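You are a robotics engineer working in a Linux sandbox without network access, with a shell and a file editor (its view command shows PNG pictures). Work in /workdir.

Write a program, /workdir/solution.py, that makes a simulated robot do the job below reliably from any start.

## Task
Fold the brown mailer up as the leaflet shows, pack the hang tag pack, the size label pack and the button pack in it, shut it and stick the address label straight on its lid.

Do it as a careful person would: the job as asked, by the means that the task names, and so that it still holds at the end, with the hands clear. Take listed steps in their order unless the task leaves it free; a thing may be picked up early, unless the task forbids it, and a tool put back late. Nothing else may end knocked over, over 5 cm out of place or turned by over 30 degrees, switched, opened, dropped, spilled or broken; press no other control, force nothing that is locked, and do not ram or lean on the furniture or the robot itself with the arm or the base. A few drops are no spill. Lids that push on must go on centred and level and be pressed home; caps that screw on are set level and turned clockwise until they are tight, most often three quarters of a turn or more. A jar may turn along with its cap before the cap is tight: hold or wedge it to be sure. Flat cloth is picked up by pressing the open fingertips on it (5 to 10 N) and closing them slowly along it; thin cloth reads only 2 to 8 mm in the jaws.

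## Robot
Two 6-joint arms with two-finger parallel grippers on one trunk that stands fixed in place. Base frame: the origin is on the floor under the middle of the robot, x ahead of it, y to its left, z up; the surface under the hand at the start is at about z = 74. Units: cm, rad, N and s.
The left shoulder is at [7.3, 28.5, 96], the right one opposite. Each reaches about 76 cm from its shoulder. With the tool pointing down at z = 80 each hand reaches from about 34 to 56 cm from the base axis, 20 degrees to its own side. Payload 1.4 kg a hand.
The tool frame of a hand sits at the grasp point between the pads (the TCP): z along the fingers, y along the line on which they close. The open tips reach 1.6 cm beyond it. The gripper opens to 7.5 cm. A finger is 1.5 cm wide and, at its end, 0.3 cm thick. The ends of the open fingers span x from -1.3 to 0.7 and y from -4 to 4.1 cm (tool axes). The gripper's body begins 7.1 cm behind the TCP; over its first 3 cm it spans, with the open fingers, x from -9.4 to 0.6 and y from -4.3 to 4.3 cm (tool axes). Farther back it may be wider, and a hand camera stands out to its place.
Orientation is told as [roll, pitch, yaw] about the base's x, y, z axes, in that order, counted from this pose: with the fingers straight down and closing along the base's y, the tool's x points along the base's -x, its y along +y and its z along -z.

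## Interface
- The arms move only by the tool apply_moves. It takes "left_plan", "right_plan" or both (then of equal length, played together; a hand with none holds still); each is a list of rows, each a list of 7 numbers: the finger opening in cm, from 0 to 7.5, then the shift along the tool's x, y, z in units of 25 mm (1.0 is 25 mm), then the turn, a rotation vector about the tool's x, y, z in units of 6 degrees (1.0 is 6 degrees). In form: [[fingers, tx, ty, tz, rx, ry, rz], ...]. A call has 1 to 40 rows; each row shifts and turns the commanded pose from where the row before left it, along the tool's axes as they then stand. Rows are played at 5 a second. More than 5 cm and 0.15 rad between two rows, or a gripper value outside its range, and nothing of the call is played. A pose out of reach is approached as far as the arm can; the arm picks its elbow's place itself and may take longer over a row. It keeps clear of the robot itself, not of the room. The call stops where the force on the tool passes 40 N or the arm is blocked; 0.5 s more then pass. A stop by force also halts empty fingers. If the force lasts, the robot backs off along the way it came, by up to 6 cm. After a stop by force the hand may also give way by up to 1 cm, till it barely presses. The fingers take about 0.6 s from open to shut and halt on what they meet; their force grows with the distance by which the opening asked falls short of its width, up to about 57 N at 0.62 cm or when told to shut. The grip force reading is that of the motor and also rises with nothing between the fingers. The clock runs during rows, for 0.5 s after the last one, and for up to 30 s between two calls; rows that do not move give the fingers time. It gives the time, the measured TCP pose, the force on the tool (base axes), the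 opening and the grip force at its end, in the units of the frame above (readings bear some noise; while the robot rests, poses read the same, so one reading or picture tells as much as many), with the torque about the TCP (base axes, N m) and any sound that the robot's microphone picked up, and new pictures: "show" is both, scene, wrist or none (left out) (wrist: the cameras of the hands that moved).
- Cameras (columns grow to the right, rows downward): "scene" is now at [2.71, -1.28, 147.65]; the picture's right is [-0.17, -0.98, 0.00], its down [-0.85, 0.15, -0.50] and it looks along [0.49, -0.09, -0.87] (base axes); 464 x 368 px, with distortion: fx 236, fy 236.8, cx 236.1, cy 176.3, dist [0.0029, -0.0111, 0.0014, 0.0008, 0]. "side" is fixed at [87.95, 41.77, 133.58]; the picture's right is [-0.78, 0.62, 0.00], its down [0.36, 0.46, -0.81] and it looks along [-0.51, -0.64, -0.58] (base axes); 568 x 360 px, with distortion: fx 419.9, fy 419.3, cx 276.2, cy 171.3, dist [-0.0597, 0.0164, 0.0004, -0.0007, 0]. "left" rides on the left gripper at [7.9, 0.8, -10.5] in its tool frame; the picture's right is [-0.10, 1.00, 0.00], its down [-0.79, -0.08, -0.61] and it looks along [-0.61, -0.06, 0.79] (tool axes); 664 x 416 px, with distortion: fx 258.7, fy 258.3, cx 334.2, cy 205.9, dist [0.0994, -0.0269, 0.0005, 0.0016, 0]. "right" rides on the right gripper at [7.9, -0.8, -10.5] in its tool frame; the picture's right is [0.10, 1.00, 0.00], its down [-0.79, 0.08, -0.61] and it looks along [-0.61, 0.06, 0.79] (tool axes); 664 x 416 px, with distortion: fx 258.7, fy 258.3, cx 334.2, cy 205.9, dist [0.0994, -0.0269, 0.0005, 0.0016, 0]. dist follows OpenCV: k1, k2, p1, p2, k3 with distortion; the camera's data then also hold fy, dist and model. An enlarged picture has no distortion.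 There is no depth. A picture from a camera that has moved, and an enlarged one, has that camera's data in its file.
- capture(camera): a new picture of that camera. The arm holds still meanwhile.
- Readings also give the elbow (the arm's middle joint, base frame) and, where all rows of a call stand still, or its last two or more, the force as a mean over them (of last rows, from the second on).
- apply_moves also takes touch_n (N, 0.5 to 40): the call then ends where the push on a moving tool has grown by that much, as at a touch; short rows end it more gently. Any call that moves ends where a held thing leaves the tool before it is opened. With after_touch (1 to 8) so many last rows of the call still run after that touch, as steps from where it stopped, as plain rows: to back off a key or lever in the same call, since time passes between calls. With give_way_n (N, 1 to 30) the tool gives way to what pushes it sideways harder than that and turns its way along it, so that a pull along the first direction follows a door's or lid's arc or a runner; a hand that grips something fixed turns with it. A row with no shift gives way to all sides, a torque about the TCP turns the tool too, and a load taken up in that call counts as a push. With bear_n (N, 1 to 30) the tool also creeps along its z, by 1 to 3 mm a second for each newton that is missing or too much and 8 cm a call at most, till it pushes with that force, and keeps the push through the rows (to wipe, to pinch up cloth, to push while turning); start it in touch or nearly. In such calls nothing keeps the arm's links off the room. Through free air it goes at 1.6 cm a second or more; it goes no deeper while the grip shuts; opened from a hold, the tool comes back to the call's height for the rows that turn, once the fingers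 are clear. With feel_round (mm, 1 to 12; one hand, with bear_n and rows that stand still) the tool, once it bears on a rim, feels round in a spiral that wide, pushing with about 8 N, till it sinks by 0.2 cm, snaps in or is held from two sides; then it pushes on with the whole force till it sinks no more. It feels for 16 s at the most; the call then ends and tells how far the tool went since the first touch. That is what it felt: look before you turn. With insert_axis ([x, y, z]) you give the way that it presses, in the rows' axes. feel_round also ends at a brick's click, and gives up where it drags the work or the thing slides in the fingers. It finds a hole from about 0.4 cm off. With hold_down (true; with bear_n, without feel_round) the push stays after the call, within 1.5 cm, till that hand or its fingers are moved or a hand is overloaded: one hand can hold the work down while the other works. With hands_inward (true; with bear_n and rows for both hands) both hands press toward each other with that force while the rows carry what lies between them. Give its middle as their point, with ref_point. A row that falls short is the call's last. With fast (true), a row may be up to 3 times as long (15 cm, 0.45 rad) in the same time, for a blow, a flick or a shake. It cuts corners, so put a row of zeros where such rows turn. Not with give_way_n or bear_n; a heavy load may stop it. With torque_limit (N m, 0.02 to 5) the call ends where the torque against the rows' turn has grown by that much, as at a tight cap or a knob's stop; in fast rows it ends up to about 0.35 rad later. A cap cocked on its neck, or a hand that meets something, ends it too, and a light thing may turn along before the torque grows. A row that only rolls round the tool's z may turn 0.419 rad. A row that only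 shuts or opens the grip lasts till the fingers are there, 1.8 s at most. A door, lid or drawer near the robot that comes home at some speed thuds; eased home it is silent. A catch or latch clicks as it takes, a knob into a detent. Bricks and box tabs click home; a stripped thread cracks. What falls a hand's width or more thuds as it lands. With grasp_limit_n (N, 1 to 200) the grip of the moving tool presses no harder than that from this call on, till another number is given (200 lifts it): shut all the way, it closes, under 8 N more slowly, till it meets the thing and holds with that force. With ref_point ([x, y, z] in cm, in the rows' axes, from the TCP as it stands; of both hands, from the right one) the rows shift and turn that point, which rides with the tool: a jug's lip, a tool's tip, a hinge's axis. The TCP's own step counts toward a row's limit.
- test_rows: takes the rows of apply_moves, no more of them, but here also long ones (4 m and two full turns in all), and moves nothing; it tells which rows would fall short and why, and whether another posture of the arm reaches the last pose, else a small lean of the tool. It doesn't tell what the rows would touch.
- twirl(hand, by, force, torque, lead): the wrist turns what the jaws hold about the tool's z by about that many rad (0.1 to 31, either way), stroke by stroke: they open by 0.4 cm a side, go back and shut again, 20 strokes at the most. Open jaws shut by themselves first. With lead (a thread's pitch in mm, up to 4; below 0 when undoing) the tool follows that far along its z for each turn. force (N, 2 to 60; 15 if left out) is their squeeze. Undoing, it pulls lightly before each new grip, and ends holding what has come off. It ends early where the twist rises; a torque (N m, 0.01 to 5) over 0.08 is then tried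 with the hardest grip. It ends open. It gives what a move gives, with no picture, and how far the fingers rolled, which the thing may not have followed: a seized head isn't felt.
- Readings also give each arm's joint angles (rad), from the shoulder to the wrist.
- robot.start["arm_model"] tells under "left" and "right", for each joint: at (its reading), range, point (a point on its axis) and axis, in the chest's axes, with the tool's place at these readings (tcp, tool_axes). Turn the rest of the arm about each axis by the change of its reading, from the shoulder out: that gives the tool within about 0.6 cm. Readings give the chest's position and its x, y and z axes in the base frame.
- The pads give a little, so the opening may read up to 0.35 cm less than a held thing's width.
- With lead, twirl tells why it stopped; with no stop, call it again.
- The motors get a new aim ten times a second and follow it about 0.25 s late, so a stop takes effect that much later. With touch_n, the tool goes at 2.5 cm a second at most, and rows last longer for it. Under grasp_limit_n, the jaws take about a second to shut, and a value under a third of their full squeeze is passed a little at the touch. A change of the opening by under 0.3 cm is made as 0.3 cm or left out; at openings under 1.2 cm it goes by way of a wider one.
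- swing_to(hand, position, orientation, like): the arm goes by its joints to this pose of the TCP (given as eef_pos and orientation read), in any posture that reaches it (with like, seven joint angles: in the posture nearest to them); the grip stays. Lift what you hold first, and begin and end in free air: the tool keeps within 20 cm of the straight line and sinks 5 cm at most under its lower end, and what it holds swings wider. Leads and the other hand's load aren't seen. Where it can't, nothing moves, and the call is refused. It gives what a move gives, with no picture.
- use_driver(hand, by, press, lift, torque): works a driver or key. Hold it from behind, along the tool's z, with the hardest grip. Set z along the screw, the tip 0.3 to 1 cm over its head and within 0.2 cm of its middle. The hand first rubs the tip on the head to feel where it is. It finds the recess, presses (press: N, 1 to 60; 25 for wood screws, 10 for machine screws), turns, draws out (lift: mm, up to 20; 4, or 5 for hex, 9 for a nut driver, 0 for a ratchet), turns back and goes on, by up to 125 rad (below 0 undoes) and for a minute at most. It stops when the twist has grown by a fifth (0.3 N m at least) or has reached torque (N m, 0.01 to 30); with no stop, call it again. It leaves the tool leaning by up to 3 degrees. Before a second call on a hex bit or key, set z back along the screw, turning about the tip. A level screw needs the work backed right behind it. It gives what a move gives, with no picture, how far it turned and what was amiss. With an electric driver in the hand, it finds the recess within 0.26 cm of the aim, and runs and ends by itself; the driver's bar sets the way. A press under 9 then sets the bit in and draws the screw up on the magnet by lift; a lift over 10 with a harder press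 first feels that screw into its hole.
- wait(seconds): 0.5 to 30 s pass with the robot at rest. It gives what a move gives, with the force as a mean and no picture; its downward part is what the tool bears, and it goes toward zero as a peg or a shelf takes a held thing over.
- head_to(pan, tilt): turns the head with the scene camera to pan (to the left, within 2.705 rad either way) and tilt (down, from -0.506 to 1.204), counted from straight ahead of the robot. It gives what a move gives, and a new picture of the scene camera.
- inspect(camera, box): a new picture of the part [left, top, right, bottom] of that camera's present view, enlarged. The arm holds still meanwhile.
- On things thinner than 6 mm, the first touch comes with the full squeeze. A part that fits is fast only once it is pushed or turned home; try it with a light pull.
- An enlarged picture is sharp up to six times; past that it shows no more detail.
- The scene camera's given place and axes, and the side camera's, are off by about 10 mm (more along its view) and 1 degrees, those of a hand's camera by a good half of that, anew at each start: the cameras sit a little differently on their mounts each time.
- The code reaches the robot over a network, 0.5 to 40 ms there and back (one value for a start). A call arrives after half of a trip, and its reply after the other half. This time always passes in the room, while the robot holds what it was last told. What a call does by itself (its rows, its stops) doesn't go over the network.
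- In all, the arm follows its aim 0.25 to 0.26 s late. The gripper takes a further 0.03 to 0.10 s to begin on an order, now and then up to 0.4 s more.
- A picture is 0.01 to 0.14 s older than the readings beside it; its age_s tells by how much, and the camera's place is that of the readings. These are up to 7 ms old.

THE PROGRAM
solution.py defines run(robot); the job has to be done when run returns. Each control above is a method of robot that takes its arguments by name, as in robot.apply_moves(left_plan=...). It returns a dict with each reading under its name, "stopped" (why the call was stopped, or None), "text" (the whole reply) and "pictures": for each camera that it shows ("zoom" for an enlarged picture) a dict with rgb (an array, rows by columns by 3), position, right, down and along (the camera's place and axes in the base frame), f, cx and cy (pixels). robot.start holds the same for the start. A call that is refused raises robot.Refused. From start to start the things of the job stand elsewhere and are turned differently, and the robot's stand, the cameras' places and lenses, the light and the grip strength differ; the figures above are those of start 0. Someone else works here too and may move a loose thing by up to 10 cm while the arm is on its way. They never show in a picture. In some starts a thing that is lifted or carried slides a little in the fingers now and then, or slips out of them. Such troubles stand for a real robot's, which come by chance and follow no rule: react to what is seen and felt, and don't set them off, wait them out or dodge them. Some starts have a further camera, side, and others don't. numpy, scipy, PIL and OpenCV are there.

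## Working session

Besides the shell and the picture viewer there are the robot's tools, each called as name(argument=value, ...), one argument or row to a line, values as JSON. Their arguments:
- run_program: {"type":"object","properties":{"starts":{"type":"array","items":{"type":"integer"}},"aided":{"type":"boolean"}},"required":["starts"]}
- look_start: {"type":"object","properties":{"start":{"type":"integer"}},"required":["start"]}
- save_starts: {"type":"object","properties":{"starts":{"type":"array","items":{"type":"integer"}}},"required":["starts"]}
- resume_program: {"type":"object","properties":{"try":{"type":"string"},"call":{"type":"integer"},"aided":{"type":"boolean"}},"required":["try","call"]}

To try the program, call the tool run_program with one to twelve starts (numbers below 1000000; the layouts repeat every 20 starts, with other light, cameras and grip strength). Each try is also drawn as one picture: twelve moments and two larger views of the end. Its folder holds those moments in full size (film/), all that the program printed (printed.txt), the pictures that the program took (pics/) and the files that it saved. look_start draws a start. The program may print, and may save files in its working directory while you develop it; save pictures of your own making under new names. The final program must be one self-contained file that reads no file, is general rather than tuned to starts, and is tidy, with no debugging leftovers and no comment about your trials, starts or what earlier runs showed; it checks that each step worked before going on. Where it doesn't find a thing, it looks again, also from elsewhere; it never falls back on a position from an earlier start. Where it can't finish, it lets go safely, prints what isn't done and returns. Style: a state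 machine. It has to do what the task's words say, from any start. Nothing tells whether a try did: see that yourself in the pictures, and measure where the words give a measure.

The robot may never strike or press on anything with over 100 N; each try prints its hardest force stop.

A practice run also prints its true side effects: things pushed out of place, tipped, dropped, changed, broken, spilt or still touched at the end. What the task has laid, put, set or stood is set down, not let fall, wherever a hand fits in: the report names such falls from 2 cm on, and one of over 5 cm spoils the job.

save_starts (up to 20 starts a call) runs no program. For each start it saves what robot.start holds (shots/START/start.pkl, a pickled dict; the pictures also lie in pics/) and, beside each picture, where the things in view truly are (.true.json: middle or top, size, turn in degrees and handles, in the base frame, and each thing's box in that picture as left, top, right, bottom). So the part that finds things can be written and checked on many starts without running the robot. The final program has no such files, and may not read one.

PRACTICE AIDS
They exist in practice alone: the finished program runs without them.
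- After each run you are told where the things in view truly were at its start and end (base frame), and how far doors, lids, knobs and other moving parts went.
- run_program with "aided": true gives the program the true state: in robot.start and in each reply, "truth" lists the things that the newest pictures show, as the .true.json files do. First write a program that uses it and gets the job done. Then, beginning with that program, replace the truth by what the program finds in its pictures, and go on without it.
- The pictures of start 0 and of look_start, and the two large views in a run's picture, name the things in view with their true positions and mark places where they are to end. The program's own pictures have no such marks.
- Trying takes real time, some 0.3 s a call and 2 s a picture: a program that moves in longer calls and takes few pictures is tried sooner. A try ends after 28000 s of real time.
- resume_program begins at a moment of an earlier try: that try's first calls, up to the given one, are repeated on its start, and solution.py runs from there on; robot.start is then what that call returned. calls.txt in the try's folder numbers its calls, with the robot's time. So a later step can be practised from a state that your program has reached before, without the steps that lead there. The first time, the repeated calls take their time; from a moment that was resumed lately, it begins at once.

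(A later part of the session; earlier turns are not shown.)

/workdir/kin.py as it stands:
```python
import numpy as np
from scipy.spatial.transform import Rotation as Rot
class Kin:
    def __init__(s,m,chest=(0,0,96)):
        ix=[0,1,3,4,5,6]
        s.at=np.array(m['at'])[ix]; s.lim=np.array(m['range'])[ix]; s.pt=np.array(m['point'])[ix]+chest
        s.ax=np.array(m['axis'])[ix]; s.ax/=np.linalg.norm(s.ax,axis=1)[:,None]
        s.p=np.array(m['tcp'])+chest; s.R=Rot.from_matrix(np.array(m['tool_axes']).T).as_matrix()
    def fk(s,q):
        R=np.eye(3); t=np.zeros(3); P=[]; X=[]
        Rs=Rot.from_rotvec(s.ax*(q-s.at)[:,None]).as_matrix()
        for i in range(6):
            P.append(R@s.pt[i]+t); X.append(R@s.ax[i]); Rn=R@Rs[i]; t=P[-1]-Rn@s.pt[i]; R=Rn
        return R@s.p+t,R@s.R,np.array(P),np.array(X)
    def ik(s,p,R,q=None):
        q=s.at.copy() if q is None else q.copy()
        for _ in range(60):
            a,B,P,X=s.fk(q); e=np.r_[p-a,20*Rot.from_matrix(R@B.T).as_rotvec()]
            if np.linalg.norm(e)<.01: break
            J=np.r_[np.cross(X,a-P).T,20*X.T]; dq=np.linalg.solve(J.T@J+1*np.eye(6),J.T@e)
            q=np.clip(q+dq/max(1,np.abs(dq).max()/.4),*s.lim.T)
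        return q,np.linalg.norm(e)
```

```bash
cd /workdir
cat > geom.py <<'E'
import numpy as np, cv2, pickle
from scipy.spatial import ConvexHull
from scipy.spatial.transform import Rotation as Rot
from kin import Kin
def A(*x): return np.array(x,float)
def rv(v): return Rot.from_rotvec(v).as_matrix()
def mir(p): return p+[(u,-v) for u,v in p[::-1]]
PANELS={'base':(None,None,None,mir([(-5.67,8.83),(5.67,8.83)])),
 'F':('base',(-5.67,0),(0,1),mir([(-11.85,8.5),(-5.67,8.5)])),
 'B':('base',(5.67,0),(0,-1),mir([(5.67,8.5),(11.97,8.5)])),
 'lid':('B',(11.97,0),(0,-1),mir([(11.97,7.66),(22.95,7.66)])),
 'tk':('lid',(22.95,0),(0,-1),mir([(22.95,7.25),(26.2,7.25),(27.2,6.9),(28.1,6.),(28.45,5.)]))}
for n,s in(('l',1),('r',-1)):
    f=lambda p:[(u,s*v) for u,v in p]
    PANELS[n+'fe']=('F',(0,s*8.5),(s,0),f([(-6,8.5),(-6,13.55),(-10.1,13.55),(-11.6,11.2),(-11.7,8.5)]))
    PANELS[n+'be']=('B',(0,s*8.5),(s,0),f([(6,8.5),(6,13.55),(10.1,13.55),(11.6,11.2),(11.7,8.5)]))
    PANELS[n+'o']=('base',(0,s*8.83),(s,0),f([(-5.75,8.83),(-5.75,15.14),(5.75,15.14),(5.75,8.83)]))
    PANELS[n+'t']=(n+'o',(0,s*15.14),(s,0),f([(-5.5,15.14),(-5.5,15.81),(5.5,15.81),(5.5,15.14)]))
    PANELS[n+'i']=(n+'t',(0,s*15.81),(s,0),f([(-5.3,15.81),(-5.3,21.9),(5.3,21.9),(5.3,15.81)]))
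    PANELS[n+'w']=('lid',(0,s*7.66),(s,0),f([(12.1,7.66),(12.6,9.4),(13.3,10.4),(15,12),(16.7,12.95),(20.3,12.95),(22.25,7.66)]))
def box_frames(ang):
    F={}
    for n,(par,pt,ax,_) in PANELS.items():
        if par is None: F[n]=(np.eye(3),np.zeros(3)); continue
        R=rv(A(*ax,0)*np.radians(ang.get(n,0))); p=A(*pt,.15); Rp,tp=F[par]
        F[n]=(Rp@R,tp+Rp@(p-R@p))
    return F
class Cvx:
    def __init__(s,V,name='',ds=.6):
        s.name=name; V=np.array(V,float); h=ConvexHull(V); s.V=V; s.T=h.simplices; s.E=h.equations; S=[V]
        for t in V[h.simplices]:
            n=int(max(np.linalg.norm(t-np.roll(t,1,0),axis=1))/ds)+1; i,j=np.triu_indices(n+1); w=np.c_[i,j-i,n-j]/n; S.append(w@t)
        S=np.vstack(S); s.S=S[np.unique(np.round(S/(ds*.5)),axis=0,return_index=True)[1]]
    def at(s,R,t):
        o=object.__new__(Cvx); o.name=s.name; o.T=s.T; o.V=s.V@R.T+t; o.S=s.S@R.T+t; n=s.E[:,:3]@R.T; o.E=np.c_[n,s.E[:,3]-n@t]; return o
def cd(a,b,far=4):
    gap=np.linalg.norm(np.maximum(0,np.maximum(a.V.min(0)-b.V.max(0),b.V.min(0)-a.V.max(0))))
    if gap>far: return gap
    f=lambda a,b:(a.S@b.E[:,:3].T+b.E[:,3]).max(1).min()
    x,y=f(a,b),f(b,a)
    if min(x,y)<=0: return min(x,y)
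    from scipy.spatial import cKDTree
    return max(gap,min(x,y),cKDTree(a.S).query(b.S)[0].min()-.25)
def dist(As,Bs,far=4): return min((cd(a,b,far),a.name,b.name) for a in As for b in Bs)
def boxv(x,y,z): return [(a,b,c) for a in x for b in y for c in z]
def cyl(p,q,r,n=10):
    p,q=A(*p),A(*q); z=(q-p)/np.linalg.norm(q-p); x=np.cross(z,(.3,.5,.81)); x/=np.linalg.norm(x); y=np.cross(z,x)
    return [e+r*(x*np.cos(t)+y*np.sin(t)) for e in(p,q) for t in np.arange(n)*2*np.pi/n]
PC={n:Cvx([(u,v,z) for u,v in P[3] for z in(0,.3)],n,.5) for n,P in PANELS.items()}
def box(ang,c=(0,0,0),B=np.eye(3)):
    return [PC[n].at(B@R,B@t+c) for n,(R,t) in box_frames(ang).items()]
FING={}
for s in(1,-1):
    FING[s]=[Cvx([(x,s*y,z) for z,xs,ys in((1.6,(-.55,.65),(0,.24)),(-1.2,(-3,.65),(0,.75))) for x in xs for y in ys],'tip',.3),
      Cvx([(x,s*y,z) for z,xs,ys in((-1.2,(-3,.65),(0,.75)),(-4.5,(-6.2,.65),(.3,2.15)),(-5.7,(-7.5,.65),(.4,2.7))) for x in xs for y in ys],'fin'),
      Cvx(boxv((-9.4,.65),(s*.4,s*2.7),(-6.9,-5.7)),'mount')]
BODY=[Cvx(boxv((-9.2,.6),(-4.4,4.4),(-8.9,-6.9)),'body',1),Cvx(cyl((-4.3,0,-8.9),(-4.3,0,-15),3),'motor',1),Cvx(boxv((-9.3,-7.3),(-1.7,1.7),(-11,-9)),'conn',1)]
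CAM={h:[Cvx([A(8.6,s*.85,-11.6)+rv((0,-.65,0))@v for v in np.array(boxv(*[(-1.1,1.1)]*3))],'cam'),Cvx(cyl((-1.3,0,-11.8),(8,s*.85,-11.8),.5,4),'stalk')] for h,s in(('left',1),('right',-1))}
def hand(h,p,R,g):
    return [f.at(R,p+R[:,1]*s*g/2) for s in(1,-1) for f in FING[s]]+[b.at(R,p) for b in BODY+CAM[h]]
_S=pickle.load(open('/workdir/shots/12/start.pkl','rb')); K={h:Kin(_S['arm_model'][h]) for h in('left','right')}
U={'w':Cvx(cyl((0,0,-3),(0,0,9.5),3.),'wrist5',1.2),'p':Cvx(cyl((0,0,-4),(0,0,4),3.5),'wrist4',1.2),'l':Cvx(boxv((-3,3),(-3.3,3.3),(0,7.4)),'link4',1.2),'f':Cvx(cyl((0,0,0),(0,0,25),3.4),'fore',1.5),'u':Cvx(cyl((0,0,0),(0,0,26),3.6),'upper',1.5)}
def fr(z,y):
    z=z/np.linalg.norm(z); y=y-z*(y@z); y/=np.linalg.norm(y); return np.c_[np.cross(y,z),y,z]
def arm(h,p,R,g,q=None):
    q,e=K[h].ik(p,R,q); _,_,P,X=K[h].fk(q); out=P[4]-P[3]; o=X[4]*np.sign(out@X[4]); w=P[4]-o*(out@o)
    return hand(h,p,R,g)+[U['w'].at(fr(o,X[3]),w),U['p'].at(fr(X[3],o),P[3]),U['l'].at(fr(w-P[3],X[3]),P[3]),U['f'].at(fr(P[3]-P[2],X[3]),P[2]),U['u'].at(fr(P[2]-P[1],X[3]),P[1])],q,e
PLAT=[Cvx(boxv((-8,15.5),(-43,45),(78,86.3)),'platform',2)]
def render(groups,c,az,el,span=40,W=420,H=340):
    az,el=np.radians([az,el]); f=-A(np.cos(el)*np.cos(az),np.cos(el)*np.sin(az),np.sin(el)); r=A(-np.sin(az),np.cos(az),0); d=np.cross(f,r)
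    im=np.full((H,W,3),235,np.uint8); Z=np.full((H,W),1e9); yy,xx=np.mgrid[:H,:W]; k=W/span
    for parts,col in groups:
        for o in parts:
            P=(o.V-c)@np.c_[r,d,f]*k+(W/2,H/2,0)
            for t,e in zip(o.T,o.E):
                if e[:3]@f>-1e-3: continue
                T=P[t]; x0,y0=np.maximum(0,np.floor(T[:,:2].min(0))).astype(int); x1,y1=np.minimum((W,H),np.ceil(T[:,:2].max(0))+1).astype(int)
                if x1<=x0 or y1<=y0: continue
                M=np.c_[T[:,:2],np.ones(3)]
                if abs(np.linalg.det(M))<1e-3: continue
                w=np.stack([xx[y0:y1,x0:x1],yy[y0:y1,x0:x1],np.ones((y1-y0,x1-x0))],-1)@np.linalg.inv(M); z=w@T[:,2]; m=(w.min(-1)>-.01)&(z<Z[y0:y1,x0:x1])
                Z[y0:y1,x0:x1][m]=z[m]; im[y0:y1,x0:x1][m]=A(*col)*(.45+.55*abs(e[:3]@(-f*.7+(0.2,0.1,.45)))).clip(0,1)
    return im
def scene(ang,c,L=None,R=None,B=np.eye(3)):
    g=[(box(ang,c,B),(90,150,215))]
    if L: g.append((arm('left',*L)[0],(230,150,110)))
    if R: g.append((arm('right',*R)[0],(120,200,120)))
    return g
def sheet(ims,cols):
    ims=ims+[ims[0]*0]*(-len(ims)%cols); cv2.imwrite('/workdir/v/g.png',np.vstack([np.hstack(ims[i:i+cols]) for i in range(0,len(ims),cols)]))
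E
cat > t.py <<'E'
from geom import *
import re
o=pickle.load(open('/workdir/runs/016_start12/probe.pkl','rb')); D=[]
for (pl,Rl),(pr,Rr),t in o[:130]:
    m=re.findall(r'\(row (\d+): the arm would meet the other',t)
    if 'body' in t: continue
    k=min(map(int,m))-1 if m else 21
    if k<2: continue
    d=[dist(arm('left',pl+(0,20-j,0),Rl,0)[0],arm('right',pr-(0,20-j,0),Rr,0)[0],8) for j in((k-1,k) if m else (20,))]
    D.append((bool(m),round(d[0][0],1),round(d[-1][0],1),*sorted(d[-1][1:])))
for x in sorted(D,key=lambda x:(x[0],x[3:],x[1])):
    if x[0] or x[1]<3: print(int(x[0]),*x[1:],end=' | ')
E
time python3 t.py
```

```text
0 -1.0 -1.0 body body | 0 -0.9 -0.9 body body | 0 -1.0 -1.0 body cam | 0 -1.0 -1.0 body cam | 0 -1.0 -1.0 body cam | 0 -1.0 -1.0 body fin | 0 -1.0 -1.0 body fin | 0 -0.9 -0.9 body fin | 0 -0.6 -0.6 body fin | 0 0.7 0.7 body fin | 0 -2.2 -2.2 body link4 | 0 -2.7 -2.7 body motor | 0 -2.7 -2.7 body motor | 0 -2.4 -2.4 body motor | 0 -2.3 -2.3 body motor | 0 -1.5 -1.5 body motor | 0 -1.0 -1.0 body mount | 0 -1.0 -1.0 body mount | 0 -2.9 -2.9 cam link4 | 0 0.4 0.4 cam link4 | 0 -2.0 -2.0 cam motor | 0 -1.2 -1.2 cam motor | 0 -1.1 -1.1 cam motor | 0 -2.8 -2.8 cam wrist5 | 0 -1.9 -1.9 cam wrist5 | 0 -0.6 -0.6 fin fin | 0 -0.6 -0.6 fin mount | 0 -3.0 -3.0 fore fore | 0 -2.8 -2.8 fore fore | 0 -2.7 -2.7 fore fore | 0 -3.2 -3.2 fore link4 | 0 -3.1 -3.1 fore link4 | 0 -3.0 -3.0 fore link4 | 0 -1.8 -1.8 fore link4 | 0 -3.2 -3.2 fore wrist4 | 0 -3.2 -3.2 fore wrist4 | 0 -3.1 -3.1 fore wrist4 | 0 -3.1 -3.1 fore wrist4 | 0 -3.1 -3.1 fore wrist4 | 0 -3.1 -3.1 fore wrist4 | 0 -3.0 -3.0 fore wrist4 | 0 -3.0 -3.0 fore wrist4 | 0 -2.9 -2.9 fore wrist4 | 0 -2.8 -2.8 fore wrist4 | 0 -2.8 -2.8 fore wrist4 | 0 -2.7 -2.7 fore wrist4 | 0 -2.3 -2.3 fore wrist4 | 0 -0.0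 -0.0 fore wrist4 | 0 -3.0 -3.0 fore wrist5 | 0 -3.0 -3.0 fore wrist5 | 0 -2.6 -2.6 fore wrist5 | 0 -1.8 -1.8 fore wrist5 | 0 -1.7 -1.7 fore wrist5 | 0 -1.4 -1.4 fore wrist5 | 0 0.9 0.9 fore wrist5 | 0 2.1 2.1 fore wrist5 | 0 -2.4 -2.4 link4 link4 | 0 -1.4 -1.4 link4 link4 | 0 -3.0 -3.0 link4 motor | 0 -2.8 -2.8 link4 motor | 0 -3.1 -3.1 link4 wrist4 | 0 -3.0 -3.0 link4 wrist4 | 0 -2.3 -2.3 link4 wrist4 | 0 -2.3 -2.3 link4 wrist4 | 0 -2.8 -2.8 link4 wrist5 | 0 -2.8 -2.8 motor mount | 0 -2.5 -2.5 motor mount | 0 -1.2 -1.2 motor stalk | 0 -2.7 -2.7 motor wrist5 | 0 -2.7 -2.7 motor wrist5 | 0 -2.7 -2.7 motor wrist5 | 0 -2.5 -2.5 stalk wrist5 | 0 0.5 0.5 tip tip | 0 -3.0 -3.0 wrist4 wrist4 | 0 -1.2 -1.2 wrist4 wrist4 | 0 -3.2 -3.2 wrist4 wrist5 | 0 -3.0 -3.0 wrist4 wrist5 | 0 -2.9 -2.9 wrist4 wrist5 | 0 -2.7 -2.7 wrist4 wrist5 | 0 -2.8 -2.8 wrist5 wrist5 | 0 -2.6 -2.6 wrist5 wrist5 | 0 -1.5 -1.5 wrist5 wrist5 | 1 -1.0 -1.0 body body | 1 -0.7 -0.9 body body | 1 -0.5 -1.0 body body | 1 -0.2 -1.0 body body | 1 1.2 -0.0 body body | 1 -0.8 -1.0 body cam | 1 -1.0 -1.0 body fin | 1 -0.3 -1.0 body fin | 1 0.1 -0.9 body fin | 1 0.2 -0.4 body fin | 1 1.0 0.1 body fin | 1 -1.0 -1.5 body motor | 1 1.6 -0.1 body motor | 1 -1.0 -1.0 body mount | 1 -1.0 -1.0 body mount | 1 -0.6 -1.0 body mount | 1 -0.4 -1.0 body mount | 1 -0.4 -0.9 cam cam | 1 1.1 0.1 cam conn | 1 0.1 -1.2 cam wrist5 | 1 0.9 0.5 cam wrist5 | 1 1.1 -0.5 conn wrist5 | 1 1.1 -0.4 conn wrist5 | 1 -0.3 -0.2 fin tip | 1 -1.0 -1.1 fore wrist4 | 1 -0.3 -0.3 fore wrist4 | 1 -0.3 -1.3 fore wrist5 | 1 0.6 -0.9 link4 wrist5 | 1 0.9 -0.3 link4 wrist5 | 1 1.0 -0.1 link4 wrist5 | 1 -0.8 -1.7 motor mount | 1 0.8 -0.6 motor wrist5 | 1 0.8 -0.3 motor wrist5 | 1 -0.5 -2.1 mount wrist5 | 1 0.3 0.2 wrist4 wrist4 | 1 1.4 0.0 wrist4 wrist5 | 1 0.6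 -0.7 wrist5 wrist5 | 1 0.7 -0.9 wrist5 wrist5 | 1 0.8 -0.6 wrist5 wrist5 | 1 0.9 -0.7 wrist5 wrist5 | 1 1.0 -0.5 wrist5 wrist5 | 1 1.0 -0.8 wrist5 wrist5 | 1 1.3 -0.4 wrist5 wrist5 | 1 1.4 -0.4 wrist5 wrist5 | 1 1.4 -0.2 wrist5 wrist5 | 
real	0m8.939s
user	0m9.052s
sys	0m0.032s
```

```bash
cd /workdir && ls && cat lib.py
```

```text
__pycache__
e1.py
e2.py
e3.py
e4.py
geom.py
kin.py
lib.py
mk.sh
mon.py
pics
runs
shots
sil.py
solution.py
start0
t.py
tab.py
v
import numpy as np, cv2, pickle
from scipy.spatial.transform import Rotation as Rot
np.set_printoptions(precision=2,suppress=True,linewidth=200)
R0=np.diag([-1.,1,-1])
def rpy(r,p,y): return Rot.from_euler('xyz',[r,p,y],degrees=True).as_matrix()@R0
def to_rpy(R): return Rot.from_matrix(R@R0).as_euler('xyz',degrees=True)
def rv(v): return Rot.from_rotvec(v).as_matrix()
def logR(R): return Rot.from_matrix(R).as_rotvec()
def unit(v): v=np.asarray(v,float); return v/np.linalg.norm(v)
def A(*x): return np.array(x,float)
def aim(z,y):
    z=unit(z); y=unit(np.asarray(y,float)-z*np.dot(y,z)); return np.c_[np.cross(y,z),y,z]
class Bot:
    def __init__(s,robot):
        s.r=robot; s.last=robot.start; s.log=[]
        s.cmd={h:s.meas(h) for h in('left','right')}
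        s.g={h:min(7.5,s.last[h+'_grip_width']) for h in s.cmd}
    def meas(s,h):
        return A(*s.last[h+'_eef_pos']),Rot.from_euler('xyz',s.last[h+'_orientation']).as_matrix()@R0
    def rows(s,tg,step=2.0,turn=0.12):
        # tg: hand -> list of (p,R,g)
        n=len(next(iter(tg.values()))); out={h:[] for h in tg}; cur={h:(*s.cmd[h],s.g[h]) for h in tg}
        for i in range(n):
            k=1; nx={}
            for h in tg:
                p,R,g=(tuple(tg[h][i])+(None,None))[:3]
                nx[h]=(cur[h][0] if p is None else A(*p),cur[h][1] if R is None else R,cur[h][2] if g is None else g)
                k=max(k,int(np.ceil(np.linalg.norm(nx[h][0]-cur[h][0])/step)),int(np.ceil(np.linalg.norm(logR(cur[h][1].T@nx[h][1]))/turn)))
            for h in tg:
                p0,Ra,_=cur[h]; p,R,g=nx[h]; w=logR(Ra.T@R)/k
                for j in range(k):
                    out[h].append([float(g),*map(float,(Ra@rv(w*j)).T@(p-p0)/k/2.5),*map(float,np.degrees(w)/6)])
                cur[h]=nx[h]
        return out,cur
    def go(s,left=None,right=None,step=2.0,turn=0.12,**kw):
        tg={h:(t if isinstance(t,list) else [t]) for h,t in(('left',left),('right',right)) if t is not None}
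        out,cur=s.rows(tg,step,turn); n=len(next(iter(out.values())))
        for i in range(0,n,40):
            s.last=s.r.apply_moves(**{h+'_plan':out[h][i:i+40] for h in out},**kw)
            if s.last['stopped']: break
        for h in tg:
            s.cmd[h]=cur[h][:2] if not s.last['stopped'] else s.meas(h); s.g[h]=cur[h][2]
        return s.last
    def show(s,tag,*hs):
        for h in hs or('left','right'):
            p,R=s.meas(h); c,Rc=s.cmd[h]
            print(tag,h[0],'p',p,'e',p-c,'er',np.degrees(logR(R@Rc.T)).round(1),'F',A(*s.last[h+'_contact_force']),'g',s.last[h+'_grip_width'],s.last['stopped'] or '')
    def truth(s):
        return {t['name'].replace('brown mailer ',''):t for t in s.last.get('truth',[])}
    def zoom(s,cam,p,rad):
        if not hasattr(s,'pics'): s.pics={}
        if cam!='side' or cam not in s.pics: s.pics[cam]=s.r.capture(camera=cam)['pictures'][cam]
        c=s.pics[cam]; d=A(*p)-c['position']; z=d@c['along']; x=c['cx']+c['f']*(d@c['right'])/z; y=c['cy']+c['f']*(d@c['down'])/z; r=c['f']*rad/z
        H,W=c['rgb'].shape[:2]; rx=r*W/H
        return s.r.inspect(camera=cam,box=[int(max(0,x-rx)),int(max(0,y-r)),int(min(W,x+rx)),int(min(H,y+r))])
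UP=A(0,0,1)
SHORT={'front wall':'F','back wall':'B','left front ear':'lfe','right front ear':'rfe','left back ear':'lbe','right back ear':'rbe','left outer wall':'lo','left wall top':'lt','left inner wall':'li','right outer wall':'ro','right wall top':'rt','right inner wall':'ri','lid':'lid','tuck flap':'tk','left lid wing':'lw','right lid wing':'rw'}
class Dev(Bot):
    unk=False
    off={'left':A(0,0,1.6),'right':A(0,0,1.6)}
    def look(s,tag='',cams=('scene','side'),quiet=False):
        T={}
        for c in cams:
            r=s.r.capture(camera=c); T.update({t['name'].replace('brown mailer ',''):t for t in r.get('truth',[])})
        s.T=T
        if 'brown mailer' in T:
            t=T['brown mailer']; s.c=A(t['centre'][0],t['centre'][1],74); s.yaw=t['yaw']+90; s.B=Rot.from_euler('z',s.yaw,degrees=True).as_matrix()
        if not quiet: print('>>',tag,(t['centre'],t['yaw']+90,t['tilt']) if 'brown mailer' in T else '?',' '.join(f"{v}={T[k]['now']:.0f}" for k,v in SHORT.items() if k in T and abs(T[k]['now'])>0.6),'|?',''.join(v+',' for k,v in SHORT.items() if k not in T) if s.unk else '')
    def P(s,tip,R,g=None,off=None):
        Rw=s.B@R
        return s.c+s.B@A(*tip)-Rw@(A(0,0,1.6) if off is None else off),Rw,g
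    def st(s,tag,*hs):
        for h in hs or('left','right'):
            p,R=s.meas(h); c,Rc=s.cmd[h]
            print(tag,h[0],'tip',s.tip(h),'e',s.B.T@(p-c),'er %.0f'%np.degrees(np.linalg.norm(logR(R@Rc.T))),'F',(s.B.T@A(*s.last[h+'_contact_force'])).round(0),'g',s.last[h+'_grip_width'],(s.last['stopped'] or '')[:60],s.last.get('sound',''))
    def tip(s,h):
        p,R=s.meas(h); return s.B.T@(p+R@s.off[h]-s.c)
    def ctip(s,h):
        p,R=s.cmd[h]; return s.B.T@(p+R@s.off[h]-s.c)
    def to(s,h,tip,R=None,g=None,**kw):
        return s.go(**{h:s.P(tip,s.B.T@s.cmd[h][1] if R is None else R,g,s.off[h])},**kw)
    def pry(s,h,edge,d,R,g=0,lead=.5,verbose=True):
        edge=A(*edge); d=unit(d)
        s.to(h,edge-.8*d+2*UP,R,g); s.to(h,edge-.8*d+.6*UP,step=1)
        s.to(h,edge-.8*d-.4*UP,step=.25); z0=s.tip(h)[2]
        c=s.ctip(h); c[2]=z0+.05; s.to(h,c); o=f'z0 {z0:.2f}:'
        for i in range(14):
            t=s.tip(h); c=c+.2*d; c[2]+=np.clip(z0+.07-t[2],-.1,.1); s.to(h,c); t2=s.tip(h)
            o+=f' ({(t2-edge)@d:.2f},{t2[2]-z0:.2f}|{(c-t2)@d:.2f},{c[2]-t2[2]:.2f})'
            if (c-t2)@d>lead and t2[2]>z0+.02: break
        if verbose: print(o[:8],o[-50:])
        return c
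def ori(z,x):
    z=unit(z); x=unit(A(*x)-z*np.dot(x,z)); return np.c_[x,np.cross(z,x),z]
def lean(az,t,cam):
    az,t,cam=np.radians([az,t,cam]); ax=A(np.sin(az),-np.cos(az),0)
    return rv(ax*t)@ori((0,0,-1),(np.cos(cam),np.sin(cam),0))
def cs(a): return np.cos(np.radians(a)),np.sin(np.radians(a))
```

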